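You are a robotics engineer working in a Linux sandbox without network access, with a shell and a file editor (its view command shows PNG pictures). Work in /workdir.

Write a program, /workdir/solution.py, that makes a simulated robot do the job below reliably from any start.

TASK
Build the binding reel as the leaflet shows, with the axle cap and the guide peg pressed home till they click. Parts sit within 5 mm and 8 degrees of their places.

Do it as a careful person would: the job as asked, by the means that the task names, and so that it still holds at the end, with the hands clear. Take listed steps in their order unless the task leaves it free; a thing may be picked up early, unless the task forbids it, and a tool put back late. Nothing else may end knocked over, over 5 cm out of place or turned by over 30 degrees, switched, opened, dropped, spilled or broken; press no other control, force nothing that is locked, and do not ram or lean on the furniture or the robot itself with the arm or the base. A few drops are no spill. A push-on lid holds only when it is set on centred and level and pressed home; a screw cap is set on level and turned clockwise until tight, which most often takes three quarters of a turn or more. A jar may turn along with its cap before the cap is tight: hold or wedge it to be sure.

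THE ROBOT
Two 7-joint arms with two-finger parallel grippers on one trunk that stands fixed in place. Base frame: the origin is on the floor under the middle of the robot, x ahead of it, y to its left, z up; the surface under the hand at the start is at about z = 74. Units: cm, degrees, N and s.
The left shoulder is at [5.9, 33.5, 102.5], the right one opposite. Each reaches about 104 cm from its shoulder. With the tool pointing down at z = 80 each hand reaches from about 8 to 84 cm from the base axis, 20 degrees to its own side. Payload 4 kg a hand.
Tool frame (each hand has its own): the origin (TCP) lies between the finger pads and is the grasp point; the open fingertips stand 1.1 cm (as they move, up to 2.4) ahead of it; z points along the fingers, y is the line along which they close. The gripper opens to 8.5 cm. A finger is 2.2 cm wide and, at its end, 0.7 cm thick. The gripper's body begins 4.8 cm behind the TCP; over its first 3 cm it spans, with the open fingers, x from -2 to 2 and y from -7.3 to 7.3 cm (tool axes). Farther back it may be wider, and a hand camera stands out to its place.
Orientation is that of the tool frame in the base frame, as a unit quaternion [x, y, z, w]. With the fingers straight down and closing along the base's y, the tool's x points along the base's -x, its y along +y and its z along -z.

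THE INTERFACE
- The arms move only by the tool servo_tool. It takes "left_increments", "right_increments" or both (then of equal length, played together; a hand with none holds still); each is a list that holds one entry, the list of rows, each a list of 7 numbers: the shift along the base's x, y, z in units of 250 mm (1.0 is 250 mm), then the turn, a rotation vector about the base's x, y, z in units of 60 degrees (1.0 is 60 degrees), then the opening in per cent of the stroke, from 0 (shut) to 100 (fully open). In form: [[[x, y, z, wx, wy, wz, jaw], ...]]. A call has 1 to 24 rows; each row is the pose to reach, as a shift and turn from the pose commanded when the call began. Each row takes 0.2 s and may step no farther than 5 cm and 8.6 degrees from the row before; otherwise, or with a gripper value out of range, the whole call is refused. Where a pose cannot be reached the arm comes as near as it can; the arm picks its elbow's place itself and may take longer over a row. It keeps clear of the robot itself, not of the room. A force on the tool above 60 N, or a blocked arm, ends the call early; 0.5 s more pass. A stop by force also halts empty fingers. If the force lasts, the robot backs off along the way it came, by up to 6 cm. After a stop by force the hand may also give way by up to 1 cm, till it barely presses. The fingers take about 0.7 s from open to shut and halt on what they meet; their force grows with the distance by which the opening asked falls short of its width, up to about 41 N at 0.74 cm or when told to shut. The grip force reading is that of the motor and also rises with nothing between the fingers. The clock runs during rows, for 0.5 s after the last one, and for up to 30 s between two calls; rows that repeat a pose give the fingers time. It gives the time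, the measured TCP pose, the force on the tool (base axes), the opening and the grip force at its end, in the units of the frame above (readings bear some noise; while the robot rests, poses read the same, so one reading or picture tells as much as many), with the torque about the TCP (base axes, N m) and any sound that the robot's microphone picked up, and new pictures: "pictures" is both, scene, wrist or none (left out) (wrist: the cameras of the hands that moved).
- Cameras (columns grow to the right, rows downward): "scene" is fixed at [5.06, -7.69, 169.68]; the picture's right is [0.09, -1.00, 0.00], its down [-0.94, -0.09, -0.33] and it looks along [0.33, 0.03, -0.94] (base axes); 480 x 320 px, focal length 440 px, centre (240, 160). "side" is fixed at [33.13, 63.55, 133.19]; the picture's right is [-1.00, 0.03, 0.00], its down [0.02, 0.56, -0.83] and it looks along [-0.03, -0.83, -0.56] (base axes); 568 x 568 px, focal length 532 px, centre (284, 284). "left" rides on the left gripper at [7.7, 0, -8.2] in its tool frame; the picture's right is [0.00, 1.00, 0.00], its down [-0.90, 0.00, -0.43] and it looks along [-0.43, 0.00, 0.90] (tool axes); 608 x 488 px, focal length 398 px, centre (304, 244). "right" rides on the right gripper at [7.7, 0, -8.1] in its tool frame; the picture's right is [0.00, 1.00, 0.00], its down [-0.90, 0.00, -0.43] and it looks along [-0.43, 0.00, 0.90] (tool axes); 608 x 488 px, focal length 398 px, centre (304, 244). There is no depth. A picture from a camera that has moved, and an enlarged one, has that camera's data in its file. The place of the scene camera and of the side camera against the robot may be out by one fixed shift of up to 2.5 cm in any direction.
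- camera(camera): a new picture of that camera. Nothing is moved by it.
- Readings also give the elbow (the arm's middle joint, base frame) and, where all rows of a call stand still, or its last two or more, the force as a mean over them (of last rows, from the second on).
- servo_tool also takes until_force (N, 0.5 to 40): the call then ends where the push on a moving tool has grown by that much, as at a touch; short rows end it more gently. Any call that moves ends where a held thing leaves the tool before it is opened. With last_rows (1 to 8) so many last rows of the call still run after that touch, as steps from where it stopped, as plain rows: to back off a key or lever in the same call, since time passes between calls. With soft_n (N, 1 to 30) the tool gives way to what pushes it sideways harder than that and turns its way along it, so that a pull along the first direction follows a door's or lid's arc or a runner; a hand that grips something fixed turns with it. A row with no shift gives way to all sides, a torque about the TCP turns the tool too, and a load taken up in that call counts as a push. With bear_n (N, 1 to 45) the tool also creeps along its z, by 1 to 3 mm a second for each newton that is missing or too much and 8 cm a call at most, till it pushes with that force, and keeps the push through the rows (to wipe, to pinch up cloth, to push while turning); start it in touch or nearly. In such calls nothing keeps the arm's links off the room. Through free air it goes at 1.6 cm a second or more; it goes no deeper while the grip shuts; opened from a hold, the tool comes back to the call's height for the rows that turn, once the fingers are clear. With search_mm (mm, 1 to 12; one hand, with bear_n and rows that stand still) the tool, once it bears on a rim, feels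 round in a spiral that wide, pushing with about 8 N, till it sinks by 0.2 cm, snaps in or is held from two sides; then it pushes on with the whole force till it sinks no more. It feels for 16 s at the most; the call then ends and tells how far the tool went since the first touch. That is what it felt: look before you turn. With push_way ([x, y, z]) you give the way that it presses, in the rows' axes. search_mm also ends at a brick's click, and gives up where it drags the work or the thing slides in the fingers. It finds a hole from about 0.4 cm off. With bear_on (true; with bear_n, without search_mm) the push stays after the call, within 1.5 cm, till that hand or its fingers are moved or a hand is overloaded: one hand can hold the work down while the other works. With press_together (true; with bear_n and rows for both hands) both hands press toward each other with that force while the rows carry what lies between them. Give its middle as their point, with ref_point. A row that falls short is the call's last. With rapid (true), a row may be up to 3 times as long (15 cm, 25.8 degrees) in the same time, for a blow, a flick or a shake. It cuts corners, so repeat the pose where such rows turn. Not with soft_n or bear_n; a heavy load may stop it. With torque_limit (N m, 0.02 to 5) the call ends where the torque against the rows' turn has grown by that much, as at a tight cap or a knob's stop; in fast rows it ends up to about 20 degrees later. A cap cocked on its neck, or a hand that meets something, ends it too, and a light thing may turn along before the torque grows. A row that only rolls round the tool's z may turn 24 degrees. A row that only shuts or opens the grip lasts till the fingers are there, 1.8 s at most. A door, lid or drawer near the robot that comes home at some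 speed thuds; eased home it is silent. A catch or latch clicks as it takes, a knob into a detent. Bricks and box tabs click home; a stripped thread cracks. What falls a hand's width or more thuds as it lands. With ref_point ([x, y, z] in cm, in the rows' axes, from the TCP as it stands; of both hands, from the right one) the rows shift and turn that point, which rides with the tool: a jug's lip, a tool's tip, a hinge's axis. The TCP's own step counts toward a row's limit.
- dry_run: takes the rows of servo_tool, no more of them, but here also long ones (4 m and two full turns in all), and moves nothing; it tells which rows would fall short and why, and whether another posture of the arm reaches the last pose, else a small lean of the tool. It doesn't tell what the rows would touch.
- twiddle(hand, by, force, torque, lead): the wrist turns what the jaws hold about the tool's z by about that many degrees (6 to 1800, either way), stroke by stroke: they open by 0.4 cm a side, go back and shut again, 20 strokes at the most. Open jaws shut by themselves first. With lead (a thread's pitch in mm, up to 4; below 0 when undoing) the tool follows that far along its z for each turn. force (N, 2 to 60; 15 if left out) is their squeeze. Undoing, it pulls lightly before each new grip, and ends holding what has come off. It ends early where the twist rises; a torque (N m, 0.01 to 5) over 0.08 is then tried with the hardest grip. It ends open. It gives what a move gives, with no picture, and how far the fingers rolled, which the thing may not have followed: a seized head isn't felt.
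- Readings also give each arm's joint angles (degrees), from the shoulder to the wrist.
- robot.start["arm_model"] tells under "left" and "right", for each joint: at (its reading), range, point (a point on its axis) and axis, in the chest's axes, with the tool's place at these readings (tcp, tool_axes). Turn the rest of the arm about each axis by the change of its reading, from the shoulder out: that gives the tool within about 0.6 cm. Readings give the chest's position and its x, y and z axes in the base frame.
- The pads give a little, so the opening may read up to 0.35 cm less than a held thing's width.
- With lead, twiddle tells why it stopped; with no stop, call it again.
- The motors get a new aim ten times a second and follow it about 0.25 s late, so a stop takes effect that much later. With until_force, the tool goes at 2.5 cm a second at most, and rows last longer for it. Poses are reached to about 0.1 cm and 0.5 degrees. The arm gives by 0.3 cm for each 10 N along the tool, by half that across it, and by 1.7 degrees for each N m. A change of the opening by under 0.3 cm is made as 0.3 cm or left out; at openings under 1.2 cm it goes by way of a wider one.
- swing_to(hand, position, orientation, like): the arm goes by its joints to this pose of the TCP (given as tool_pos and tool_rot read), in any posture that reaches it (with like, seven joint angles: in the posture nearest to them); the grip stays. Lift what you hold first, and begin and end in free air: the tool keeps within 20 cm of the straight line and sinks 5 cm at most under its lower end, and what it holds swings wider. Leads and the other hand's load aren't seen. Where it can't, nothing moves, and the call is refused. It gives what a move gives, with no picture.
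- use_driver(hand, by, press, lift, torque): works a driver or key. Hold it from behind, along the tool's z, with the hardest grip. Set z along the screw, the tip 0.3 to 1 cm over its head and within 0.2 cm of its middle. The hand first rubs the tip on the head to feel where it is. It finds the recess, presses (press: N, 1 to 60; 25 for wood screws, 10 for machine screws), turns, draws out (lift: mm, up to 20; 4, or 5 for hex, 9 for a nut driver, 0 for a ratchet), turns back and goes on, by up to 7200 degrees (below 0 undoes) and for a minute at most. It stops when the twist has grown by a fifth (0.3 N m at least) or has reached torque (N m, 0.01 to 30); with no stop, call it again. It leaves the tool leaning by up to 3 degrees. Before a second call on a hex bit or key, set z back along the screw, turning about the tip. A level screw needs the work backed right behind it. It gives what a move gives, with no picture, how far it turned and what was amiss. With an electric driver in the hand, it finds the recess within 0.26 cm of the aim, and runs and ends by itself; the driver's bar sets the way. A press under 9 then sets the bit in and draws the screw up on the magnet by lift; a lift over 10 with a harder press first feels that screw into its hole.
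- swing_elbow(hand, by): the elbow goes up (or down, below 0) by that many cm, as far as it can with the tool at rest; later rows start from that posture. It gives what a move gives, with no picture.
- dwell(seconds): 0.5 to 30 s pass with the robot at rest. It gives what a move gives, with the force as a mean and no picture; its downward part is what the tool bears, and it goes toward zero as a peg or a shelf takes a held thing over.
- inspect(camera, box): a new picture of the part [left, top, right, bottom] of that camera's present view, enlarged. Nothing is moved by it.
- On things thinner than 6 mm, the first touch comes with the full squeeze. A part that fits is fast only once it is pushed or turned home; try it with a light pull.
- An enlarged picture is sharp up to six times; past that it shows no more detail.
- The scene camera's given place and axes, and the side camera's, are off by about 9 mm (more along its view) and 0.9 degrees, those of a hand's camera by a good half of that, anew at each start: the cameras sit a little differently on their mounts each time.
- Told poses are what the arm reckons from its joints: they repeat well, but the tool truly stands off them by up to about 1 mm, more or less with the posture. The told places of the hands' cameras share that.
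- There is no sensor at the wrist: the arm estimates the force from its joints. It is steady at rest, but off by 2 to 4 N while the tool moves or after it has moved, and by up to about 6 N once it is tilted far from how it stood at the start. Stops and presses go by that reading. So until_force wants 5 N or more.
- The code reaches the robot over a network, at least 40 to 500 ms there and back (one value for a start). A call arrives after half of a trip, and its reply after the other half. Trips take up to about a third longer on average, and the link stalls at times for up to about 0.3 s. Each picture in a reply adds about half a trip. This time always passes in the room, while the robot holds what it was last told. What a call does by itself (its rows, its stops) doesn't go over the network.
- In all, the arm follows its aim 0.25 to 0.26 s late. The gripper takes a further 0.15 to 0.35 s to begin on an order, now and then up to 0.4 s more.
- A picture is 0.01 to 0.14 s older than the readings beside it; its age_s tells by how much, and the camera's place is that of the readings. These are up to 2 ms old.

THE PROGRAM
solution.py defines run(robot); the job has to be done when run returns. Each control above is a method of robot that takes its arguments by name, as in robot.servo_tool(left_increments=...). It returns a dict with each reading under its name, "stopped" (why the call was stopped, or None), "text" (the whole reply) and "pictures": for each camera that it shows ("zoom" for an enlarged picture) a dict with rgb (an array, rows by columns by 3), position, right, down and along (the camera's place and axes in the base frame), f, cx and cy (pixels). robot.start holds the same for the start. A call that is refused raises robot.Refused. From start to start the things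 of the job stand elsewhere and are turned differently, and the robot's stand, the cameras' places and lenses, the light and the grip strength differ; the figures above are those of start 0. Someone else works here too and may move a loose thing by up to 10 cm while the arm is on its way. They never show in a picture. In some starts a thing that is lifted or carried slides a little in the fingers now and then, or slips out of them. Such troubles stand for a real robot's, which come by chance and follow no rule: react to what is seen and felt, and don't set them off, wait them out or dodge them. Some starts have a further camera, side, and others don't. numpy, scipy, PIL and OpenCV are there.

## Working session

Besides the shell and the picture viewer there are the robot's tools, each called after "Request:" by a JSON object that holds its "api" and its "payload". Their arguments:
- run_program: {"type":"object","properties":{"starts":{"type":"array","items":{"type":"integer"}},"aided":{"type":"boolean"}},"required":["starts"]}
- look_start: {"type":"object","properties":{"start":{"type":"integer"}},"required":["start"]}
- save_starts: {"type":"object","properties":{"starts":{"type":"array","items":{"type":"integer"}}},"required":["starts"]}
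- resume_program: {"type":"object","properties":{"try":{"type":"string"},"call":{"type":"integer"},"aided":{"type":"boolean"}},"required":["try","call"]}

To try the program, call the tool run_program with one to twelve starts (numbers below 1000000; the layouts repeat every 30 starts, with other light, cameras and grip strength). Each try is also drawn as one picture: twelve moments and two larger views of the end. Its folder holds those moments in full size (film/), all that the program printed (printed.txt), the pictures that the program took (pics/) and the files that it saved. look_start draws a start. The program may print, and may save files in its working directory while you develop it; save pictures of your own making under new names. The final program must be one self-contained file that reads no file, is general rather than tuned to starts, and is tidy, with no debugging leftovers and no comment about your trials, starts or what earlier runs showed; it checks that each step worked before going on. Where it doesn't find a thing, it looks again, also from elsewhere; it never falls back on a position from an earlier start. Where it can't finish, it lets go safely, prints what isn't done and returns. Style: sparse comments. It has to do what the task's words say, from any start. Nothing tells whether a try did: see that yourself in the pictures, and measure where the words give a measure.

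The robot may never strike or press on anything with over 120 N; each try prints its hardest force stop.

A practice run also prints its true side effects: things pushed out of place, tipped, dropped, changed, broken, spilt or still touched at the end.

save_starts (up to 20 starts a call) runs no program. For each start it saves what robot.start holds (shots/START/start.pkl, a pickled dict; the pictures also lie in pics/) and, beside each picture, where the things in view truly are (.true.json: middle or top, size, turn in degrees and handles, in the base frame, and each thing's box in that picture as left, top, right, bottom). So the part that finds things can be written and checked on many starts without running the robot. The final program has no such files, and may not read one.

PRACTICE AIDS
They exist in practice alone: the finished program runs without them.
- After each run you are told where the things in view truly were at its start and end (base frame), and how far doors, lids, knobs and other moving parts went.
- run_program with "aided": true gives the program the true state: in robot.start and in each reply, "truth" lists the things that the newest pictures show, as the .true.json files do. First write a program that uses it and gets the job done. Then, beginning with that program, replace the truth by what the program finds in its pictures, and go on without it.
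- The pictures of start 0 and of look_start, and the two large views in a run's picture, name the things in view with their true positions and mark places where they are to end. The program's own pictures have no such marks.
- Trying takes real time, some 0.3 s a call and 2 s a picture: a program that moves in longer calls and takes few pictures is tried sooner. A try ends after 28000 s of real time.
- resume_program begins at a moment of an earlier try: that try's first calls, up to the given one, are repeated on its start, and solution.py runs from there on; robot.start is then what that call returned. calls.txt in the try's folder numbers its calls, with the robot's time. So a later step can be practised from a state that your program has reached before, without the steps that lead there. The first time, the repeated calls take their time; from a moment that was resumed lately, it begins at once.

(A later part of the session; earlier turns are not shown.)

```bash
cd /workdir; cat src/a_geom.py src/c_arm.py
```

```text
"""Build the binding reel. Units are cm and degrees; poses are 4 x 4 matrices."""
from collections import namedtuple
from functools import lru_cache
from itertools import product

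import cv2
import numpy as np
from numpy.linalg import inv, norm
from scipy.spatial import ConvexHull
from scipy.spatial.transform import Rotation

X, Y, Z = np.eye(3)
RNG = np.random.default_rng(0)


# ---------------------------------------------------------------- geometry

def pose(at=(0, 0, 0), turn=(0, 0, 0)):
    T = np.eye(4)
    T[:3, :3] = Rotation.from_rotvec(turn, degrees=True).as_matrix()
    T[:3, 3] = at
    return T


def spin(axis, angle):
    return pose(turn=axis * angle)


def put(T, points):
    return np.asarray(points, float) @ np.swapaxes(T[..., :3, :3], -1, -2) + (
        T[:3, 3] if T.ndim == 2 else T[:, None, :3, 3])


def turn_of(T):
    return Rotation.from_matrix(T[:3, :3]).as_rotvec(degrees=True)


def unit(v):
    return v / (norm(v, axis=-1, keepdims=True) + 1e-12)


def angle(a, b):
    return np.degrees(np.arccos(np.clip(unit(a) @ unit(b), -1, 1)))


def turn_onto(a, b):
    return unit(np.cross(a, b)) * angle(a, b)


def yaw_of(T):
    return np.degrees(np.arctan2(T[1, 0], T[0, 0]))


def roll_of(T):
    return np.degrees(np.arctan2(T[2, 1], T[1, 1]))


def box(sx, sy, sz, x=0, y=0, z=0):
    """Corners of a box that stands on (x, y, z)."""
    return np.array([[x + i * sx / 2, y + j * sy / 2, z + k * sz]
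                     for i in (-1, 1) for j in (-1, 1) for k in (0, 1)])


def ring(x, r, z=0, n=32):
    """Circle round the x axis."""
    a = (np.arange(n) + .5) * 2 * np.pi / n
    r = r * (1 + (np.pi / n) ** 2 / 3)
    return np.c_[np.full(n, x), r * np.cos(a), z + r * np.sin(a)]


def lathe(*profile, z=0, n=32):
    return np.vstack([ring(x, r, z, n) for x, r in profile])


def oblong(x, z, sx, sy):
    return box(sx, sy, 0, x, 0, z)[[0, 2, 6, 4]]


class Shape:
    """Convex solids (points, colour) and outlines on their faces (loop, normal, colour)."""

    def __init__(self, solids, marks=(), pitch=.25, grain=.6):
        self.planes, self.balls, lines, skin, tints = [], [], [], [], []
        for points, colour in solids:
            hull = ConvexHull(points)
            normals = hull.equations[:, :3]
            self.planes.append(np.unique(hull.equations.round(5), axis=0))
            middle = (points.min(0) + points.max(0)) / 2
            self.balls.append((middle, norm(points - middle, axis=1).max()))
            for i, (corners, others) in enumerate(zip(hull.simplices, hull.neighbors)):
                for k, j in enumerate(others):
                    if j > i and normals[i] @ normals[j] < .9999:
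                        a, b = points[np.delete(corners, k)]
                        lines.append((a, b, normals[i], normals[j], normals[i] + normals[j], colour))
            faces = points[hull.simplices]
            area = norm(np.cross(faces[:, 1] - faces[:, 0], faces[:, 2] - faces[:, 0]), axis=1)
            count = 20 * int(hull.area / grain ** 2 + 4)
            chosen = faces[RNG.choice(len(faces), count, p=area / area.sum())]
            cloud = np.vstack([points[hull.vertices], np.einsum('nk,nkd->nd', RNG.dirichlet([.6] * 3, count), chosen)])
            cloud = cloud[np.unique((cloud / grain).round(), axis=0, return_index=True)[1]]
            skin.append(cloud)
            tints += [colour] * len(cloud)
        for loop, normal, colour in marks:
            for a, b in zip(loop, np.roll(loop, 1, 0)):
                lines.append((a, b, normal, normal, loop.mean(0) - (a + b) / 2, colour))
        rows = []
        for a, b, n1, n2, out, colour in lines:
            length = norm(b - a)
            count = int(length / pitch + .999)
            sharp = n1 is n2 or n1 @ n2 < .8
            rows += [[*(a + (b - a) * (k + .5) / count), *(b - a) / length, *n1, *n2, *unit(out),
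                      sharp, colour, length / count] for k in range(count)]
        self.edges = np.array(rows)
        self.skin, self.tints = np.vstack(skin), np.array(tints)
        self.solids, self.hulls = solids, [points for points, _ in solids]
        self.corners = np.vstack(self.hulls)
        self.middle = (self.corners.min(0) + self.corners.max(0)) / 2
        self.radius = norm(self.corners - self.middle, axis=1).max()

    def hides(self, points, eye, grow):
        """Which points this shape hides from the eye, all in its own frame."""
        hidden = np.zeros(len(points), bool)
        ray = eye - points
        length = norm(ray, axis=1)
        ray = ray / length[:, None]
        for planes, (middle, radius) in zip(self.planes, self.balls):
            along = np.clip(((middle - points) * ray).sum(1), 0, length)
            near = np.flatnonzero(norm(points + ray * along[:, None] - middle, axis=1) < radius + grow)
            if len(near):
                height = points[near] @ planes[:, :3].T + planes[:, 3] - grow
                rate = ray[near] @ planes[:, :3].T
                t = -height / np.where(abs(rate) < 1e-9, 1e-9, rate)
                enter = np.where(rate < 0, t, 0).max(1)
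                leave = np.where(rate >= 0, t, np.inf).min(1)
                hidden[near] |= np.maximum(enter, 0) < np.minimum(leave, length[near])
        return hidden

    def gap(self, points, limit):
        """Least distance from the points to this shape, up to a limit."""
        least = limit
        for planes, (middle, radius) in zip(self.planes, self.balls):
            near = points[norm(points - middle, axis=1) < radius + least]
            if len(near):
                least = min(least, (near @ planes[:, :3].T + planes[:, 3]).max(1).min())
        return least


class Body:
    """A shape whose pose is given in the frame of its parent: a body, a hand's name or None."""

    def __init__(self, name, shape, parent, local):
        self.name, self.shape, self.parent, self.local = name, shape, parent, local

    def world(self, tools=None):
        if isinstance(self.parent, Body):
            return self.parent.world(tools) @ self.local
        return tools[self.parent] @ self.local if self.parent else self.local

    def rest_on(self, parent, world):
        self.parent, self.local = parent, inv(parent.world()) @ world

    def chain(self):
        return [self] + (self.parent.chain() if isinstance(self.parent, Body) else [])


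# ---------------------------------------------------------------- the kit

BLUE, BROWN, WOOD, TEAL, CORAL, RED, STEEL, BLACK = range(8)
STAND_UP = spin(Y, 90)
SLOTS = (2, 7.5)
PEG_HOLE = (-4.5, -5.8, 2.6)
BORE_HEIGHT = 9.2
AXLE_HEIGHT = .6 + BORE_HEIGHT
SHAFT = 12.8


def upright_points():
    a = np.radians(np.linspace(0, 90, 7))
    side = np.vstack([[2.5, 0], np.c_[.9 + 1.6 * np.cos(a), 9.6 + 1.6 * np.sin(a)]])
    return np.array([[x, s * y, z] for x in (-.585, .585) for s in (-1, 1) for y, z in side])


def drum(half, r, bevel, n):
    return lathe((-half, r - bevel), (bevel - half, r), (half - bevel, r), (half, r - bevel), n=n)


def bores(x, r, colour, z=0):
    return [(ring(s * x, r, z, 20), s * X, colour) for s in (-1, 1)]


# Round parts lie along x; the axle's and the peg's origin is the tip, the cap opens toward +x.
SHAPES = {
    'board': Shape([(box(62, 31, .8, z=-.8), BLUE)], pitch=1, grain=2.5),
    'base': Shape([(box(20, 15, 2.6), BROWN)],
                  [(oblong(x, 2.6, 1.28, 5.07), Z, BROWN) for x in SLOTS]
                  + [(put(pose(PEG_HOLE) @ STAND_UP, ring(0, .41, n=20)), Z, BROWN)], grain=1),
    'upright holder': Shape([(box(11, 7, 1.6), WOOD)], [(oblong(x, 1.6, 1.35, 5.15), Z, WOOD) for x in (-2.8, 2.8)]),
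    'axle rest': Shape([(box(11.5, 5, .8), WOOD)] + [(box(1, 2.8, 5.6, x, 0, .8), WOOD) for x in (-4.85, 4.85)]),
    'disc holder': Shape([(box(7.5, 9, 2.6), WOOD)]),
    'roll rest': Shape([(box(15, 5, .8), WOOD)] + [(box(2.8, .62, .3, x, side * y, .8), WOOD)
                                                   for x, y in ((-4, 1.95), (4, 1.23)) for side in (-1, 1)]),
    'peg holder': Shape([(box(4, 4, 2), WOOD)]),
    'leaflet': Shape([(np.array([[x, y, z] for x in (-36, 36) for y, z in ((18, 0), (26, 26), (42, 0))]), BLACK)],
                     pitch=9, grain=9),
    'table': Shape([(box(200, 200, 5, z=-5.8), WOOD)], pitch=99, grain=99),
    'upright': Shape([(upright_points(), WOOD)], bores(.585, .56, WOOD, BORE_HEIGHT)),
    'axle': Shape([(lathe((0, .32), (.24, .5), (SHAFT, .5)), STEEL),
                   (np.vstack([lathe((SHAFT, r), (13.55, r), z=z) for r, z in ((1.05, 0), (.84, -4))]), STEEL),
                   (lathe((13.55, .59), (15.9, .8), (16.55, .7), (16.8, .45), z=-4, n=20), RED)], grain=.4),
    'disc': Shape([(drum(.32, 4.45, .07, 64), TEAL)], bores(.32, .6, TEAL)),
    'roll': Shape([(drum(1.6, 2.75, .1, 48), CORAL)], bores(1.6, .83, CORAL)),
    'cap': Shape([(lathe((-1, .98), (-.94, 1.12), (-.8, 1.18), (.92, 1.18), (1, 1.1)), RED)],
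                 bores(1, .5, RED)[1:], grain=.4),
    'peg': Shape([(lathe((0, .28), (-.17, .4), (-1.4, .4), n=24), WOOD),
                  (lathe((-1.4, .8), (-1.8, .8), (-2.35, .58), n=24), WOOD),
                  (lathe((-1.8, .65), (-6.2, .65), n=24), WOOD),
                  (lathe((-5.6, .58), (-6.05, .86), (-6.4, .9), (-6.8, .83), (-7.1, .62), (-7.2, .35), n=24), WOOD)],
                 grain=.4),
}


# ---------------------------------------------------------------- the arms

HANDS = ('left', 'right')
OTHER = {'left': 'right', 'right': 'left'}
SIDE = {'left': -1, 'right': 1}


class Trouble(Exception):
    """A step has gone wrong."""


def moved(T, by):
    T = T.copy()
    T[:3, 3] += by
    return T


def apart(A, B):
    return norm(A[:3, 3] - B[:3, 3]), norm(turn_of(A @ inv(B)))


def between(A, B, share):
    return moved(pose(turn=turn_of(B @ inv(A)) * share) @ moved(A, -A[:3, 3]), (A + (B - A) * share)[:3, 3])


def likewise(T, A, B):
    """T shifted and turned as much as B is from A."""
    return moved(pose(turn=turn_of(B @ inv(A))) @ moved(T, -T[:3, 3]), (T + B - A)[:3, 3])


def line(A, B, step, turn=7, pivot=(0, 0, 0)):
    """Poses after A up to B, on which the pivot (a point of the tool) goes straight."""
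    a, b, swing = put(A, pivot), put(B, pivot), turn_of(B @ inv(A))
    length = norm(b - a) + np.radians(norm(swing)) * norm(pivot)
    count = int(max(length / step, norm(swing) / turn)) + 1
    turned = [(t, pose(turn=swing * t) @ A) for t in np.arange(1, count + 1) / count]
    return [moved(T, a + t * (b - a) - put(T, pivot)) for t, T in turned]


def downward(azimuth, lean):
    """A tool leaning toward the azimuth, with its camera on that side."""
    return spin(Z, azimuth) @ spin(Y, lean) @ spin(X, 180)


def aimed(point, azimuth, lean, distance, roll=0):
    """The tool pose whose camera sees the point from that direction, clear of its own fingers."""
    sight = moved(downward(azimuth, lean), point) @ pose(-Z * distance, Z * roll)
    return sight @ spin(Y, 15.5) @ pose(-CAMERA[:3, 3])


def hand_at(T, opening, margin=0):
    return [(fingers(round(opening, 1)), T, margin), (WRIST, T, margin)]


def clearance(mine, others, limit=2):
    """The least gap between two lists of (shape, pose, margin), up to a limit."""
    for shape, A, _ in mine:
        for other, B, margin in others:
            rel = inv(B) @ A
            if norm(put(rel, shape.middle) - other.middle) < shape.radius + other.radius + limit + margin:
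                gap = other.gap(put(rel, shape.skin), limit + margin)
                limit = shape.gap(put(inv(rel), other.skin), gap) - margin
                if limit < -.3:
                    return limit
    return limit


class Arms:
    """Moves the hands, takes pictures and keeps the latest readings."""

    def __init__(self, robot):
        self.robot, self.clicked, self.held, self.wall = robot, False, None, -np.inf
        self.lenses, self.limbs = {hand: Lens() for hand in HANDS}, {}
        self.read(robot.start)
        self.jaws = dict(self.openings)
        for hand in HANDS:
            model = robot.start['arm_model'][hand]
            points = np.array([model['point'][k] for k in (1, 3, 5)] + [model['tcp']])
            self.limbs[hand] = points[0] + robot.start['chest position'], norm(np.diff(points, axis=0), axis=1)

    def read(self, reply):
        self.openings, self.forces, self.joints, self.elbows, places, turns = (
            {hand: np.array(reply[f'{hand}_{key}'])[()] for hand in HANDS}
            for key in ('opening', 'wrist_force', 'joint angles', 'elbow', 'tool_pos', 'tool_rot'))
        self.tools = {h: pose(places[h], Rotation.from_quat(turns[h]).as_rotvec(degrees=True)) for h in HANDS}
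        self.stopped = reply['stopped'] or ''
        self.clicked |= any(word in str(reply.get('heard')) for word in ('snap', 'click'))

    def call(self, name, **arguments):
        try:
            self.read(getattr(self.robot, name)(**arguments))
        except self.robot.Refused as refusal:
            raise Trouble(f'{name} was refused: {refusal}')
        if self.held and ('left the tool' in self.stopped or self.emptied()):
            raise Trouble(f'the {self.held.part.name} slipped from the fingers')

    def holds(self, hand):
        return bool(self.held) and self.held.hand == hand

    def emptied(self):
        return self.openings[self.held.hand] < max(self.held.grip.width - .8, .2)

    def rows(self, paths):
        rows = {}
        for hand, path in paths.items():
            now, jaw = self.tools[hand], np.clip(self.jaws[hand] / 8.5 * 100, 0, 100)
            turns = [np.zeros(3)]
            for T in path:
                turn = turn_of(T @ inv(now))
                turns.append(min(turn, turn - 360 * unit(turn), key=lambda way: norm(way - turns[-1])))
            rows[f'{hand}_increments'] = [[np.r_[(T - now)[:3, 3] / 25, turn / 60, jaw].tolist()
                                           for T, turn in zip(path, turns[1:])]]
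        return rows

    def servo(self, paths, **options):
        self.call('servo_tool', **self.rows(paths), **options)

    def reaches(self, hand, path):
        try:
            return 'would fall short' not in self.robot.dry_run(**self.rows({hand: path[::-len(path) // 12][::-1]}))['text']
        except self.robot.Refused:
            return True

    def follow(self, hand, path, **options):
        """Follows a path; gives False if it ended at a touch that was asked for."""
        count = 20 if options else 12
        for first in range(0, len(path), count):
            part = path[first:first + count]
            self.servo({hand: part}, **options)
            if options and self.stopped:
                return False
            distance, turn = apart(self.tools[hand], part[-1])
            if self.stopped or distance > .8 or turn > 3:
                raise Trouble(f'the {hand} hand fell short of its way. {self.stopped}')
            if self.elbows[hand][1] < min(self.wall + 6, self.posture(hand, part[-1])[1][1] - 4) and not options:
                self.call('swing_elbow', hand=hand, by=8)
        return True

    def move(self, hand, goal, step=2, **options):
        return self.follow(hand, line(self.tools[hand], goal, step), **options)

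    def shift(self, hand, by, step=2, **options):
        return self.move(hand, moved(self.tools[hand], by), step, **options)

    def settle(self, hand, goal, point, way, within):
        """Moves till a point of the tool is right in line with its place, in spite of the joints' friction."""
        self.follow(hand, line(self.tools[hand], goal, 1, 4, point))
        for attempt in range(12):
            now = self.tools[hand]
            miss = put(goal, point) - put(now, point)
            if apart(now, goal)[1] > .5 and attempt < 4:
                self.move(hand, goal)
            elif norm(np.cross(miss, way)) > within * (1 + attempt / 12) or abs(miss @ way) > .1:
                self.shift(hand, miss * .7)
            else:
                break

    def set_jaw(self, hand, opening):
        if abs(self.jaws[hand] - opening) > .05:
            self.jaws[hand] = opening
            self.servo({hand: [self.tools[hand]]})

    def posture(self, hand, T):
        """Joint angles, elbow and wrist, with the elbow at its highest."""
        shoulder, (upper, fore, palm) = self.limbs[hand]
        wrist = T[:3, 3] - palm * T[:3, 2]
        reach = wrist - shoulder
        span = norm(reach)
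        azimuth = np.arctan2(reach[1], reach[0])
        bend, inner, slope = np.arccos(np.clip([(span ** 2 - upper ** 2 - fore ** 2) / (2 * upper * fore),
                                                (span ** 2 + upper ** 2 - fore ** 2) / (2 * upper * span),
                                                reach[2] / span], -1, 1))
        lift, out = slope - inner, np.array([np.cos(azimuth), np.sin(azimuth), 0])
        c, s = np.cos(lift + bend), np.sin(lift + bend)
        M = np.array([c * out - s * Z, [-out[1], out[0], 0], s * out + c * Z]) @ T[:3, :3]
        side = SIDE[hand]
        joints = np.degrees([side * azimuth, lift, 0, bend, -side * np.arctan2(M[1, 2], M[0, 2]),
                             np.arccos(np.clip(M[2, 2], -1, 1)), -side * np.arctan2(-M[2, 1], M[2, 0])])
        return joints, shoulder + upper * (np.sin(lift) * out + np.cos(lift) * Z), wrist

    def tool_at(self, hand, joints):
        shoulder, (upper, fore, palm) = self.limbs[hand]
        side = SIDE[hand]
        return (pose(shoulder, Z * side * joints[0]) @ spin(Y, joints[1]) @ spin(Z, -side * joints[2])
                @ pose(Z * upper, Y * joints[3]) @ pose(Z * fore, Z * -side * joints[4]) @ spin(Y, joints[5])
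                @ pose(Z * palm, Z * (180 - side * joints[6])))

    def strain(self, hand, T, leeway=0):
        """How awkward a pose is; infinite near the joints' ends, the trunk or the wall at the right."""
        joints, elbow, wrist = self.posture(hand, T)
        lean = angle(T[:3, 2], -Z)
        trunk = min(norm(wrist[:2]), norm(put(T, CAMERA[:3, 3])[:2]) + 2) - 22
        wall = min(elbow[1] - min(self.wall, -34), wrist[1] - self.wall - 2)
        spare = min(2 * (joints[1] - 11), joints[3] - 22, 2 * (141 - joints[3]), joints[5] - 15, 108 - joints[5],
                    125 - abs(joints[4]), 160 - abs(joints[6]), 78 - lean)
        if spare < -2 * leeway or min(trunk, wall) < -leeway / 2:
            return np.inf
        return (np.maximum([lean / 50, (abs(joints[6]) - 90) / 50, 1 - wall / 8, 1 - trunk / 5, 1 - spare / 20], 0) ** 2).sum()

    def look(self, hand, point=None, size=0):
        """A picture from a hand, enlarged to `size` cm round the point."""
        camera, lens = self.tools[hand] @ CAMERA, self.lenses[hand]
        spot = put(inv(camera @ lens.local), point) if size else -Z
        zoom = min(spot[2] * .6 / size, 5) if size else 0
        if zoom < 1.25:
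            reply = self.robot.camera(camera=hand)
        else:
            whole = self.robot.start['pictures'][hand]
            centre = np.array([whole['cx'], whole['cy']])
            half = centre / zoom
            middle = np.clip(centre + whole['f'] * spot[:2] / spot[2], half, 2 * centre - half)
            reply = self.robot.inspect(camera=hand, box=np.r_[middle - half, middle + half].astype(int).tolist())
        return View(next(iter(reply['pictures'].values())), lens, hand, self.tools, self.openings)

    def imagine(self, hand, tools, openings):
        """The view that a hand would have with the tools at these poses."""
        camera = tools[hand] @ CAMERA
        picture = dict(self.robot.start['pictures'][hand], position=camera[:3, 3],
                       right=camera[:3, 0], down=camera[:3, 1], along=camera[:3, 2])
        return View(picture, self.lenses[hand], hand, tools, openings)
```

```bash
cd /workdir; cat src/d_bench.py
```

```text
# ---------------------------------------------------------------- the bench

TABLE = 74
HIGH = TABLE + 30
GOOD = .6
LEVEL = np.array([1, 1, 0, 0, 0, 4])

# How the kit is packed: each holder's place on the board and the parts in it.
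PACKING = {
    'upright holder': ((22, 8.5, 0), [('upright', pose((x, 0, .4))) for x in (-2.8, 2.8)]),
    'axle rest': ((19, -7.5, 0), [('axle', pose((-6.85, 0, 6.14)))]),
    'disc holder': ((-21, 8.5, 0), [('disc', pose((x, 0, 4.87))) for x in (2, -2)]),
    'roll rest': ((-20, -7.5, 0), [('roll', pose((-4, 0, 3.55))), ('cap', pose((4, 0, 1.97)))]),
    'peg holder': ((-4, -9.5, 0), [('peg', pose((0, 0, .6)) @ STAND_UP)]),
}
WORK_PLACE = pose((1, 5, 0))

# How far a part may shift and turn where it sits.
PLAY = {'upright': (.03, .02, .06, .2, 1, .4), 'axle': (.25, .03, .03, 4, .4, .4), 'disc': (.2, .03, .05, 0, 2, 2),
        'roll': (.2, .05, .1, 0, 1.5, 1.5), 'cap': (.2, .03, .03, 0, 1.5, 1.5), 'peg': (.2, .02, .02, 0, 1, 1)}


class Bench(Arms):
    """Knows what stands on the table, and finds safe ways and good views among it."""

    def __init__(self, robot):
        super().__init__(robot)
        self.board = Body('board', SHAPES['board'], None, pose((47, 0, TABLE + .8), Z * -90))
        self.base = Body('base', SHAPES['base'], self.board, WORK_PLACE)
        self.things, self.room, self.packed = [], [], {}

    def on(self, stand):
        return [body for body in self.things if body.parent is stand]

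    def middle(self, body):
        return put(body.world(self.tools), body.shape.middle)

    def obstacles(self, without=()):
        without = [*without, self.held and self.held.part]
        return [(b.shape, b.world(), 0) for b in self.things + self.room if b not in without]

    def loaded(self, hand, T, margin=0):
        """The hand at a pose, with what it holds."""
        shapes = hand_at(T, self.openings[hand], margin)
        if self.holds(hand):
            shapes.append((self.held.part.shape, self.held.part.world({hand: T}), margin))
        return shapes

    def arm_gap(self, hand, T, other_T):
        """The gap between the two forearms, which must not cross."""
        a, b = (np.linspace(*self.posture(h, tool)[1:], 8) for h, tool in ((hand, T), (OTHER[hand], other_T)))
        return min(norm(a[:, None] - b, axis=2).min() - 15, SIDE[hand] * (b - a)[-1, 1] - 5)

    def ways(self, hand, goal):
        """Ways to the goal, low ones first, each as its poses up, across and down."""
        start = self.tools[hand]
        load = self.held.part if self.holds(hand) else None
        pivot = put(load.world({hand: np.eye(4)}), load.shape.middle) if load else np.zeros(3)
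        a, b = put(start, pivot)[2], put(goal, pivot)[2]
        step = 2 if load else 3.5
        for rise in (0, 1.5, 3, 4.5, 6, 8, 10, 12, 15, 18, 22, 27):
            level = min(a, b) + rise
            A, B = moved(start, Z * max(level - a, 0)), moved(goal, Z * max(level - b, 0))
            up = line(start, A, step) if level > a + .1 else []
            down = line(B, goal, step) if level > b + .1 else []
            yield up, line(A, B, step, 6, pivot), down
            if apart(A, B)[1] > 20:
                turns = [self.tool_at(hand, q) for q in np.linspace(*(self.posture(hand, T)[0] for T in (A, B)), 6)]
                places = np.linspace(put(A, pivot), put(B, pivot), 6)
                corners = [moved(T, place - put(T, pivot)) for T, place in zip(turns, places)]
                yield up, [T for ends in zip(corners, corners[1:]) for T in line(*ends, step, 6, pivot)], down

    def route(self, hand, goal, mind_other=True):
        """A free way to the goal, as its poses up and onward."""
        other = OTHER[hand]
        things = self.obstacles() + (self.loaded(other, self.tools[other], 1.5) if mind_other else [])
        for up, across, down in self.ways(hand, goal):
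            path = up + across + down
            joints = np.array([self.posture(hand, T)[0] for T in [self.tools[hand]] + path])
            if (abs(np.diff(joints, axis=0)).max() < 35 and max(self.strain(hand, T, 3) for T in path) < np.inf
                    and not (mind_other and min(self.arm_gap(hand, T, self.tools[other]) for T in path) < -1)
                    and all(clearance(self.loaded(hand, T), things, 1) > .9 for T in across)
                    and all(clearance(self.loaded(hand, T), things, .3) > .2 for T in down)
                    and all(clearance(hand_at(T, self.openings[hand]), things, .1) > 0 for T in up)
                    and (not mind_other or self.reaches(hand, path))):
                return up, across + down

    def travel(self, hand, goal, once_up=None):
        """Goes to a pose; where the way is barred, an empty hand first makes room or starts afresh."""
        legs = self.route(hand, goal)
        for mover in (OTHER[hand], hand)[::1 if legs or self.route(hand, goal, False) else -1]:
            if not legs and not self.holds(mover):
                self.park(mover)
                legs = self.route(hand, goal)
        if not legs:
            raise Trouble(f'the {hand} hand has no free way')
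        up, onward = legs
        if once_up:
            self.follow(hand, up)
            once_up()
        self.follow(hand, onward if once_up else up + onward)

    def swing(self, hand, goal):
        self.call('swing_to', hand=hand, position=goal[:3, 3].tolist(), like=self.posture(hand, goal)[0].tolist(),
                  orientation=Rotation.from_matrix(goal[:3, :3]).as_quat().tolist())
        if self.stopped:
            raise Trouble(self.stopped)

    def park(self, hand):
        rest = moved(downward(0, 0), (50, self.board.local[1, 3] - SIDE[hand] * 30, HIGH))
        askew = abs(self.joints[hand] - self.posture(hand, self.tools[hand])[0])[:3].max() > 75
        legs = not askew and self.route(hand, rest)
        if legs:
            return self.follow(hand, sum(legs, []))
        self.shift(hand, Z * max(HIGH - 3 - self.tools[hand][2, 3], 0))
        self.swing(hand, rest)

    def vantage(self, hand, point, distance, merit, visits=()):
        """Takes a free hand to the view of most merit that is clear of the other hand's coming poses."""
        other = OTHER[hand]
        visits = [self.tools[other], *visits]
        blocks = [item for T in visits for item in self.loaded(other, T, 3)] + self.obstacles()
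        options = [(self.strain(hand, self.tools[hand], 3) - 2, self.tools[hand])]
        for azimuth, lean, farther in product(range(0, 360, 20), (18, 36, 50, 62), (0, 9)):
            poses = [aimed(point, azimuth, lean, distance + farther, roll) for roll in range(0, 360, 60)]
            options.append(min(((self.strain(hand, T), T) for T in poses), key=lambda option: option[0]))
        options = [(merit(T) - .12 * strain, T) for strain, T in options if strain < 4
                   and min(self.arm_gap(hand, T, visit) for visit in visits) > 0
                   and clearance(self.loaded(hand, T), blocks, 1.6) > 1.5]
        for _, T in sorted(options, key=lambda option: -option[0])[:12]:
            legs = ([], []) if T is self.tools[hand] else self.route(hand, T)
            if legs:
                return self.follow(hand, sum(legs, []))
        raise Trouble(f'the {hand} hand finds no view')

    def regard(self, hand, points, distance, unlike=()):
        """A picture that shows most of the points, from a direction unlike those of other views."""
        centre = points.mean(0)

        def merit(T):
            view = self.imagine(hand, {**self.tools, hand: T}, self.openings)
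            sight = view.world()[:3, 3] - centre
            novelty = min([angle(sight, v.world()[:3, 3] - centre) for v in unlike] + [55]) / 55
            return (3 * view.shows(points, self.things).mean() + novelty - abs(norm(sight) - distance) / 30
                    - .3 * SIDE[hand] * sight[1] / distance)

        self.set_jaw(hand, 0)
        self.vantage(hand, centre, distance, merit)
        return self.look(hand, centre, norm(points - centre, axis=1).max() + 2)

    def overlook(self, points, distance, unlike=()):
        """Two pictures of the points, from both hands if they are free."""
        views = []
        for hand in HANDS:
            views.append(self.regard(OTHER[hand] if self.holds(hand) else hand, points, distance, [*unlike, *views]))
        return views

    def find_board(self, views):
        hunt = Hunt(views, self.board.shape, [])
        rim = np.vstack([np.linspace(a, b, 14) for a, b in ((X + Y, X - Y), (-X + Y, -X - Y), (X + Y, Y - X), (X - Y, -X - Y))])
        inside, outside = (np.vstack([rim * (np.array([31, 15.5, 0]) + s * d) for d in (.7, 2.5)]) for s in (-1, 1))

        def score(poses):
            return (hunt.votes(put(poses, inside), 0) - hunt.votes(put(poses, outside), 0)).mean(1) / 2

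        merit, self.board.local = hunt.on_level(self.board.local, 25, 20, 3, score)[0]
        return merit > .25

    def survey(self):
        """Finds the board and the kit on it, and learns how the hand cameras sit."""
        for hand in HANDS:
            now = self.tools[hand][:3, 3]
            self.jaws[hand] = 0
            self.shift(hand, (min(44 - now[0], 0), 0, max(HIGH + 5 - now[2], 0)), 3.5)
        for ahead, distance in ((53, 50), (60, 52), (46, 50)):
            for hand in sorted(HANDS, key=lambda h: abs(self.tools[h][1, 3])):
                self.swing(hand, aimed((ahead, -SIDE[hand] * 19, TABLE), 0, 0, distance))
            views = [self.look(hand) for hand in HANDS]
            if self.find_board(views):
                break
        else:
            raise Trouble('the board is not to be seen')
        for view in views:
            seen = view.chroma(view.smooth(1.2))[view.mask([(self.board.shape, self.board.local)])]
            blue = seen[(abs(seen - COLOURS[BLUE, :2]) < .13).all(1)]
            if len(blue) > 500:
                view.lens.cast = np.median(blue, axis=0) - COLOURS[BLUE, :2]
        self.find_board(views)
        self.things = [self.board, self.base]
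        self.room = [Body(name, SHAPES[name], self.board, np.eye(4)) for name in ('table', 'leaflet')]
        self.wall = self.board.local[1, 3] - 44
        for name, (place, parts) in PACKING.items():
            holder = Body(name, SHAPES[name], self.board, pose(place))
            self.things += [holder] + [Body(kind, SHAPES[kind], holder, local) for kind, local in parts]
        self.packed = {body: (body.parent, body.local) for body in self.things}
        mounts = {lens: .5 for lens in self.lenses.values()}
        Fit(views, self.things, {self.board: (.7, .7, 0, 0, 0, 1), **mounts}, self.things[2:]).run((.25, .12))
        for stand in self.on(self.board):
            if stand is self.base or not self.refit(stand, views, .4):
                self.hunt_stand(stand, views)
        for hand in HANDS:
            for azimuth, lean, distance in ((0, 15, 36), (80, 30, 32), (-80, 15, 28)):
                spot = np.maximum(put(self.board.local, (SIDE[hand] * 11, -1, 0)), (45, -99, 0))
                self.travel(hand, aimed(spot, SIDE[hand] * -azimuth, lean, distance))
                views.append(self.look(hand))
            self.park(hand)
        stands = {stand: LEVEL * (.6 if stand is self.base else .25) for stand in self.on(self.board)}
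        Fit(views, self.things, {**mounts, self.board: (.3, .3, 0, 0, 0, .5), **stands}, self.things).run((.2, .1))
        self.face_base(views)
        Fit(views, self.things, {**mounts, self.board: (.2, .2, 0, 0, 0, .3), **stands}, self.things).run((.05,))

    def face_base(self, views):
        """Tells the base's two ends apart by its slots."""
        fits, local = [], self.base.local
        for turn in (0, 180):
            self.base.local = local @ spin(Z, turn)
            fits.append(Fit(views, self.things, {self.base: LEVEL * .3}).run())
        max(fits, key=lambda fit: fit.score).apply()

    def refit(self, stand, views, slack=.25):
        """Fits a thing that stands on the board, with its parts; tells whether it was there."""
        local, parts = stand.local, self.on(stand)
        fit = best_fit(views, self.things, {stand: LEVEL * slack}, parts)
        there = np.average(list(fit.quality.values()), weights=np.array(list(fit.extent.values())) + 1e-6) > GOOD
        stand.local = stand.local if there else local
        return there

    def hunt_stand(self, stand, views):
        """Looks for a holder or the base round the place where it was thought to be."""
        group = [stand] + self.on(stand)
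        whole = Shape([(put(inv(stand.world()) @ b.world(), points), colour)
                       for b in group for points, colour in b.shape.solids], pitch=99)
        known = [b for b in self.things[1:] if b not in group]
        local, fits = stand.local, []
        for _, T in Hunt(views, whole, known, self.board).on_level(stand.world(), 14, 180, 3):
            stand.rest_on(self.board, T)
            fits.append(Fit(views, self.things, {stand: LEVEL * .6}, group).run((.2, .1)))
        max(fits, key=lambda fit: fit.score).apply()
        if stand is self.base:
            self.face_base(views)
        if self.refit(stand, views):
            return True
        stand.local = local
        return False
```

```bash
cd /workdir; cat src/e_grip.py
```

```text
# ---------------------------------------------------------------- gripping

# short: how far from home the part has to be let go; creep: a last shift before the fingers shut.
Grip = namedtuple('Grip', 'cost tool point width spare short creep')
Plan = namedtuple('Plan', 'hand grip before after')
Held = namedtuple('Held', 'hand part frame grip origin')


def fan(point, width, closing, leans, depths, cost=0., spare=1.5, short=0., rolls=(0,), creep=None):
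    """Grips from above, leaning about the closing line, whose fingertips reach `depth` past the point."""
    grips = []
    for lean, (rank, depth), sign, roll in product(leans, enumerate(depths), (1, -1), rolls):
        pointing, T = put(spin(closing, lean), -Z), np.eye(4)
        T[:3] = np.c_[np.cross(sign * closing, pointing), sign * closing, pointing,
                      point + pointing * (depth - finger_reach(width))]
        grips.append(Grip(cost + .5 * rank, spin(X, roll) @ T, finger_reach(width) - depth, width, spare, short, creep))
    return grips


SWEEP = (0, 15, -15, 30, -30, 45, -45, 60, -60, 75, -75, 90, -90)
SLANTS = (60, -60, 90, -90)
ROLLS = [spin(X, a) for a in range(0, 360, 15)]
HALF_TURN = [np.eye(4), spin(Z, 180)]
EITHER_WAY = [flip @ roll for flip in HALF_TURN for roll in ROLLS]

# The usual grips come first; the dearer ones serve for parts that have fallen.
GRIPS = {
    'upright': (fan((0, 0, 8.4), 5, Y, SWEEP, (1, .45, .15, -.2)) + fan((0, 0, 9), 1.17, X, SWEEP, (1,), 1.5)
                + fan((0, 0, 5.5), 5, Y, SLANTS, (.45, .15, -.2), 2, 1) + fan((0, 0, 2), 5, Y, (90, -90), (.45,), 4, 1)
                + fan((0, 0, 5.5), 1.17, X, SLANTS, (0,), 3, .8)),
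    'axle': (fan((13.95, 0, 0), 2.1, Y, (15,), (1.4,), short=.45, spare=1.2)
             + [grip for x, cost in ((11.3, 3), (8.8, 4), (5, 6), (2, 6)) for grip in
                fan((x, 0, 0), 1, Y, (0,), (.7, .35), cost, short=14.2 - x, spare=1.2, rolls=range(0, 360, 15))]),
    'disc': (fan((0, 0, 3.9), .64, X, (0,), (.8, .4))
             + fan((-.02, 0, -3.3), 8.3, Y, (-75,), (0,), 3, .2, creep=(.2, 0, .8))
             + fan((-.21, 0, -3.4), 8.3, Y, (-60,), (0,), 3, .2, creep=(.2, 0, .8))),
    'roll': fan((0, 0, 0), 5.5, Y, SWEEP, (1.2, .7), spare=2) + fan((0, 0, 2), 3.2, X, (0,), (.6,), 4),
    'cap': (fan((-.3, 0, 0), 2.36, Y, SWEEP[1:], (.7, .5, .3)) + fan((0, 0, 0), 2, X, (0,), (.7,), 4, spare=1)
            + [grip for x in (-.8, .8) for grip in fan((x, 0, 0), 2.36, Y, (0, 15, -15), (.7, .5), 4, spare=1)]),
    'peg': fan((-6.4, 0, 0), 1.8, Y, SWEEP[::2], (1.3, .6, .2)) + fan((-3.8, 0, 0), 1.3, Y, SWEEP[::2], (.5, .2), 3, .8),
    'base': fan((4.75, 0, 2.4), 4.22, X, (0,), (.4,), spare=.55),
}

# way: how the part goes in; stages: (distance short of home to aim at, distance to go in to).
Kind = namedtuple('Kind', 'hand way stages fine home same seats')
KINDS = {
    'upright': Kind('right', -Z, [(2.25, 0)], .04, .15, HALF_TURN, HALF_TURN),
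    'axle': Kind('right', -X, [(12.95, 11.4), (7.5, 5.8), (None, 0)], .05, .3,
                 [spin(X, a) for a in (0, 8, -8, 16, -16)], ROLLS),
    'disc': Kind('left', X, [(.35, 0)], .05, .4, EITHER_WAY, ROLLS),
    'roll': Kind('left', X, [(.35, 0)], .1, .4, EITHER_WAY, ROLLS),
    'cap': Kind('left', X, [(.3, 1)], .04, .2, ROLLS, ROLLS),
    'peg': Kind('left', X, [(1.65, .6)], .04, .2, ROLLS, ROLLS),
    'base': Kind('right', -Z, [], 0, 0, [np.eye(4)], [np.eye(4)]),
}
IN_HAND = np.array([.35, .04, .35, .6, 4, .6])
LOOSE = np.array([1, 1, 1, 12, 12, 12])

# The ways in which each part lies at rest.
LYING = {'upright': [spin(Y, 90), spin(X, 90)], 'axle': [spin(X, 90), spin(X, -90)], 'disc': [spin(Y, 90)],
         'roll': [pose(), spin(Y, 90)], 'cap': [pose(), spin(Y, 90), spin(Y, -90)], 'peg': [pose()]}


def grid(*ranges):
    return np.stack(np.meshgrid(*(np.arange(*r) for r in ranges)), -1).reshape(-1, 3)


class Handler(Bench):
    """Takes parts up, sets them down, and finds them again when they are lost."""

    def __init__(self, robot):
        super().__init__(robot)
        self.setbacks = 0

    def carrying(self, goal):
        """The tool pose that brings the held part to a goal."""
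        return goal @ inv(self.held.part.world({self.held.hand: np.eye(4)}))

    def plan(self, part, start, goals, strokes, hands=HANDS):
        """The best hand and grip to take a part from a start to one of the goals."""
        kind, things, options = KINDS[part.name], self.obstacles([part]), []
        for hand, grip in product(hands, [grip for grip in GRIPS[part.name] if grip.short < 6 or not strokes]):
            ends = []
            for poses in ([start @ same for same in kind.same], goals):
                tools = [(k, P, P @ grip.tool) for k, P in enumerate(poses)]
                tools = [(self.strain(hand, T), k, P, T) for k, P, T in tools if T[2, 2] < -.2]
                ends.append(sorted([end for end in tools if end[0] < 5], key=lambda end: end[0])[:7])
            for take, give in product(*ends):
                twist = abs(self.posture(hand, take[3])[0] - self.posture(hand, give[3])[0]).max()
                cost = grip.cost + take[0] + give[0] + twist / 150 + 1.5 * (hand != kind.hand)
                cost += RNG.random() * .4 * self.setbacks
                options.append((cost, hand, grip, take, give))
        gaps = {}

        def gap(grip, end, strokes):
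            _, _, P, T = end
            key = (T.tobytes(), len(strokes))
            if key not in gaps:
                wide, gaps[key] = grip.width + grip.spare, .6
                trials = [(moved(T, -P[:3, :3] @ kind.way * (d + grip.short * (d == 0))), grip.width) for d in strokes]
                T = trials[0][0] if trials else T
                trials += [(T, grip.width), (T, wide), (T @ pose(-Z * 3), wide), (T @ pose(-Z * 8), wide)]
                for tool, opening in trials:
                    if gaps[key] > .08:
                        gaps[key] = clearance(hand_at(tool, opening), things, gaps[key])
            return gaps[key]

        best = (np.inf, None)
        for cost, hand, grip, take, give in sorted(options, key=lambda option: option[0]):
            if cost > best[0]:
                break
            if gap(grip, take, ()) > .08 and gap(grip, give, strokes) > .08:
                cost += 1.2 - gap(grip, take, ()) / 2 - 1.5 * gap(grip, give, strokes)
                best = min(best, (cost, Plan(hand, grip, take[1], give[1])), key=lambda option: option[0])
        return best[1]

    def take(self, part, plan):
        """Has a last look at the part from just above, and grips it."""
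        hand, grip, kind = plan.hand, plan.grip, KINDS[part.name]
        stand = part if part is self.base else part.parent
        self.set_jaw(hand, grip.width + grip.spare)
        tool = kind.same[plan.before] @ grip.tool
        aim = part.world() @ tool
        self.travel(hand, aim @ pose(-Z * 9))
        view = self.look(hand, self.middle(part), part.shape.radius + 4)
        if not self.refit(stand, [view]) or not self.confirm(part, [view]):
            raise Trouble(f'the {part.name} is not where it was')
        goal = part.world() @ tool
        if apart(aim, goal)[0] > 1.5 or apart(aim, goal)[1] > 8:
            raise Trouble(f'the {part.name} has moved')
        self.move(hand, goal @ pose(-Z * 6), 3)
        if not self.move(hand, goal @ pose(-Z * .1), .5, until_force=9):
            if apart(self.tools[hand], goal)[0] > .4:
                self.draw_back(hand, grip)
                raise Trouble(f'something is in the way at the {part.name}')
            goal = goal @ pose(-Z * .35)
        self.settle(hand, goal, np.zeros(3), goal[:3, 2], .07)
        frame, origin = Body('grip', None, hand, pose(Z * grip.point)), part.world() @ kind.same[plan.before]
        if grip.creep:
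            self.shift(hand, origin[:3, :3] @ grip.creep, .15)
        self.set_jaw(hand, grip.width - 1.3)
        if not -.45 < self.openings[hand] - grip.width < .25:
            self.draw_back(hand, grip)
            raise Trouble(f'the {part.name} was not gripped')
        part.parent, part.local = frame, inv(frame.world(self.tools)) @ origin
        self.held = Held(hand, part, frame, grip, origin)

    def confirm(self, part, views):
        if part is self.base:
            return True
        fit = Fit(views, self.things, {part: PLAY[part.name]}, [part.parent][:bool(part.parent.shape)]).run()
        return fit.quality[part] > GOOD - .1

    def grip_is_good(self):
        """Tells by the hand's own camera whether the held part has come along."""
        hand, part, frame, _, origin = self.held
        views, gripped = [self.look(hand, self.middle(part), part.shape.radius + 3)], frame.local
        along = best_fit(views, self.things, {frame: IN_HAND * 1.5}, [part]).quality[part]
        behind = Body(part.name, part.shape, None, origin)
        others = [body for body in self.things if body is not part]
        stayed = Fit(views, others + [behind], {behind: LOOSE * .1}).run().quality[behind]
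        if along > GOOD - .15 and (along > stayed - .1 or apart(part.world(self.tools), origin)[0] < 1.5):
            return True
        frame.local = gripped
        return False

    def carry(self, goal):
        """Takes the held part to a pose; before it goes sideways, makes sure that it was lifted."""
        def check():
            if not self.grip_is_good():
                raise Trouble(f'the {self.held.part.name} has slid in the fingers')

        self.travel(self.held.hand, self.carrying(goal), check)

    def draw_back(self, hand, grip):
        self.set_jaw(hand, grip.width + grip.spare)
        self.shift(hand, -self.tools[hand][:3, 2] * 7)

    def release(self):
        held, self.held = self.held, None
        self.lay(held.part, held.part.world(self.tools))
        self.draw_back(held.hand, held.grip)

    def lower(self, depth):
        self.shift(self.held.hand, -Z * depth, .2, until_force=7)
        self.release()

    def set_down(self, goal):
        self.carry(moved(goal, Z * 1.2))
        self.lower(1.3)

    def put_back(self):
        hand, goal = self.held.hand, self.carrying(self.held.origin)
        if norm((goal - self.tools[hand])[:2, 3]) > 1:
            self.travel(hand, moved(goal, Z * 4))
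        self.lower(max(self.tools[hand][2, 3] - goal[2, 3], 0))

    def lay(self, part, T):
        """Notes a part as lying loose."""
        T = inv(self.board.local) @ T
        if part is self.base:
            part.parent, part.local = self.board, pose((*T[:2, 3], 0), Z * yaw_of(T))
        else:
            part.rest_on(Body('spot', None, self.board, pose(put(T, part.shape.middle))), self.board.local @ T)

    def free_poses(self, part):
        """Poses in which the part may be laid on the barest patch of the board."""
        things, poses = self.obstacles([part, self.board, self.room[0]]), []
        for lying, azimuth in product(LYING[part.name], range(0, 360, 45)):
            T = spin(Z, azimuth) @ lying @ pose(-part.shape.middle)
            T = moved(T, -Z * put(T, part.shape.corners)[:, 2].min())
            spots = [self.board.local @ moved(T, spot) for spot in grid((-10, 14, 2), (-12, -3, 2), (0, 1))]
            gaps = [clearance([(part.shape, P, 0)], things, 4) for P in spots]
            poses += [spots[np.argmax(gaps)]] if max(gaps) > .8 else []
        return poses

    def nudge(self, part):
        """Drags a part out of a tight corner, under the shut fingertips."""
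        P, things, free = part.world(), self.obstacles([part]), self.free_poses(part)
        skin = put(P, part.shape.skin)
        crest = RNG.permutation(skin[skin[:, 2] > skin[:, 2].max() - .15])[:8]
        touches = [(hand, moved(downward(azimuth, lean), point) @ pose(-Z * finger_reach(0)))
                   for hand, point, azimuth, lean in product(HANDS, crest, range(0, 360, 30), (0, 20, 40))]
        touches.sort(key=lambda touch: self.strain(*touch) + norm(touch[1][:2, 3] - self.middle(part)[:2]) / 4)
        touches = [(hand, T) for hand, T in touches if self.strain(hand, T) < 4
                   and min(clearance(hand_at(T @ pose(-Z * d), 0), things, .3) for d in (.3, 3, 7)) > .15]
        ways = [put(spin(Z, heading), X) for heading in RNG.permutation(range(0, 360, 30))]
        ways = [way for way in ways if all(clearance([(part.shape, moved(P, way * d + Z * .4), 0)], things, .1) > -.1
                                           for d in (1, 2, 3, 4))]
        ways.sort(key=lambda way: not self.plan(part, moved(P, way * 4), free, ()))
        for way, (hand, T) in product(ways, touches):
            if min(clearance(hand_at(moved(T, way * d + Z * .3), 0), things, .3) for d in (1.5, 3, 4.5)) > .15:
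                self.set_jaw(hand, 0)
                self.travel(hand, T @ pose(-Z * 7))
                self.move(hand, moved(T, Z * 1.2))
                self.shift(hand, -Z * 1.6, .15, until_force=6)
                self.servo({hand: line(self.tools[hand], moved(self.tools[hand], way * 4.5), .25)},
                           bear_n=7, push_way=[0, 0, -1])
                self.shift(hand, Z * .5 - T[:3, 2] * 7)
                return

    def trace(self, part, views, guesses):
        """The guess that fits the pictures best, also when turned end for end, and how well it fits."""
        others, fits = [body for body in self.things if body is not part], []

        def attempt(T, slack, grains):
            spot = Body('spot', None, None, pose(put(T, part.shape.middle)))
            body = Body(part.name, part.shape, spot, inv(spot.local) @ T)
            fit = Fit(views, others + [body], {spot: LOOSE * slack}, [body]).run(grains)
            fits.append((fit.score, fit.quality[body] * min(fit.extent[body] / part.shape.radius / 3, 1), body.world()))
            return max(fits, key=lambda item: item[0])

        for guess in guesses:
            _, _, best = attempt(guess, .6, (.2, .1, .05))
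        middle = pose(part.shape.middle)
        for axis in (X, Y, Z):
            attempt(best @ middle @ spin(axis, 180) @ inv(middle), .3, (.12, .05))
        _, _, best = max(fits, key=lambda item: item[0])
        return attempt(best, .2, (.08,))[1:]

    def sightings(self, part, views, cells):
        known = [body for body in self.things[1:] if body is not part]
        hunt = Hunt(views, part.shape, known, self.board)
        return [T for _, T in hunt.anywhere(cells, LYING[part.name], self.board.local[2, 3], 5)]

    def find(self, part, views, guesses):
        """Looks for a part at the guesses and all round, first from afar and then closely."""
        cells = put(self.board.local, grid((-50, 42, .7), (-26, 26, .7), (-.3, 4.5, 1)))
        for side in (0, -1, 1):
            if side:
                views = self.overlook(put(self.board.local, grid((-14, 15, 7), (-20, 21, 10), (0, 1)) + X * side * 24), 40)
            _, rough = self.trace(part, views, guesses + self.sightings(part, views, cells))
            self.lay(part, rough)
            centre, close = self.middle(part), []
            for _ in range(2):
                close += self.overlook(put(rough, part.shape.skin[::6]), 28, close)
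                near = centre + grid((-9, 9, .5), (-9, 9, .5), (-3, 3, .6))
                quality, T = self.trace(part, close, [rough] + self.sightings(part, close, near))
                if quality > GOOD + .05 * (part.name != 'axle'):
                    lowest = put(T, part.shape.corners)[:, 2].min() - self.board.local[2, 3]
                    return self.lay(part, moved(T, -Z * sum(lowest - z for z in (-.8, 0, 2.6) if abs(lowest - z) < .25)))
        raise Trouble(f'the {part.name} is not to be found')
```

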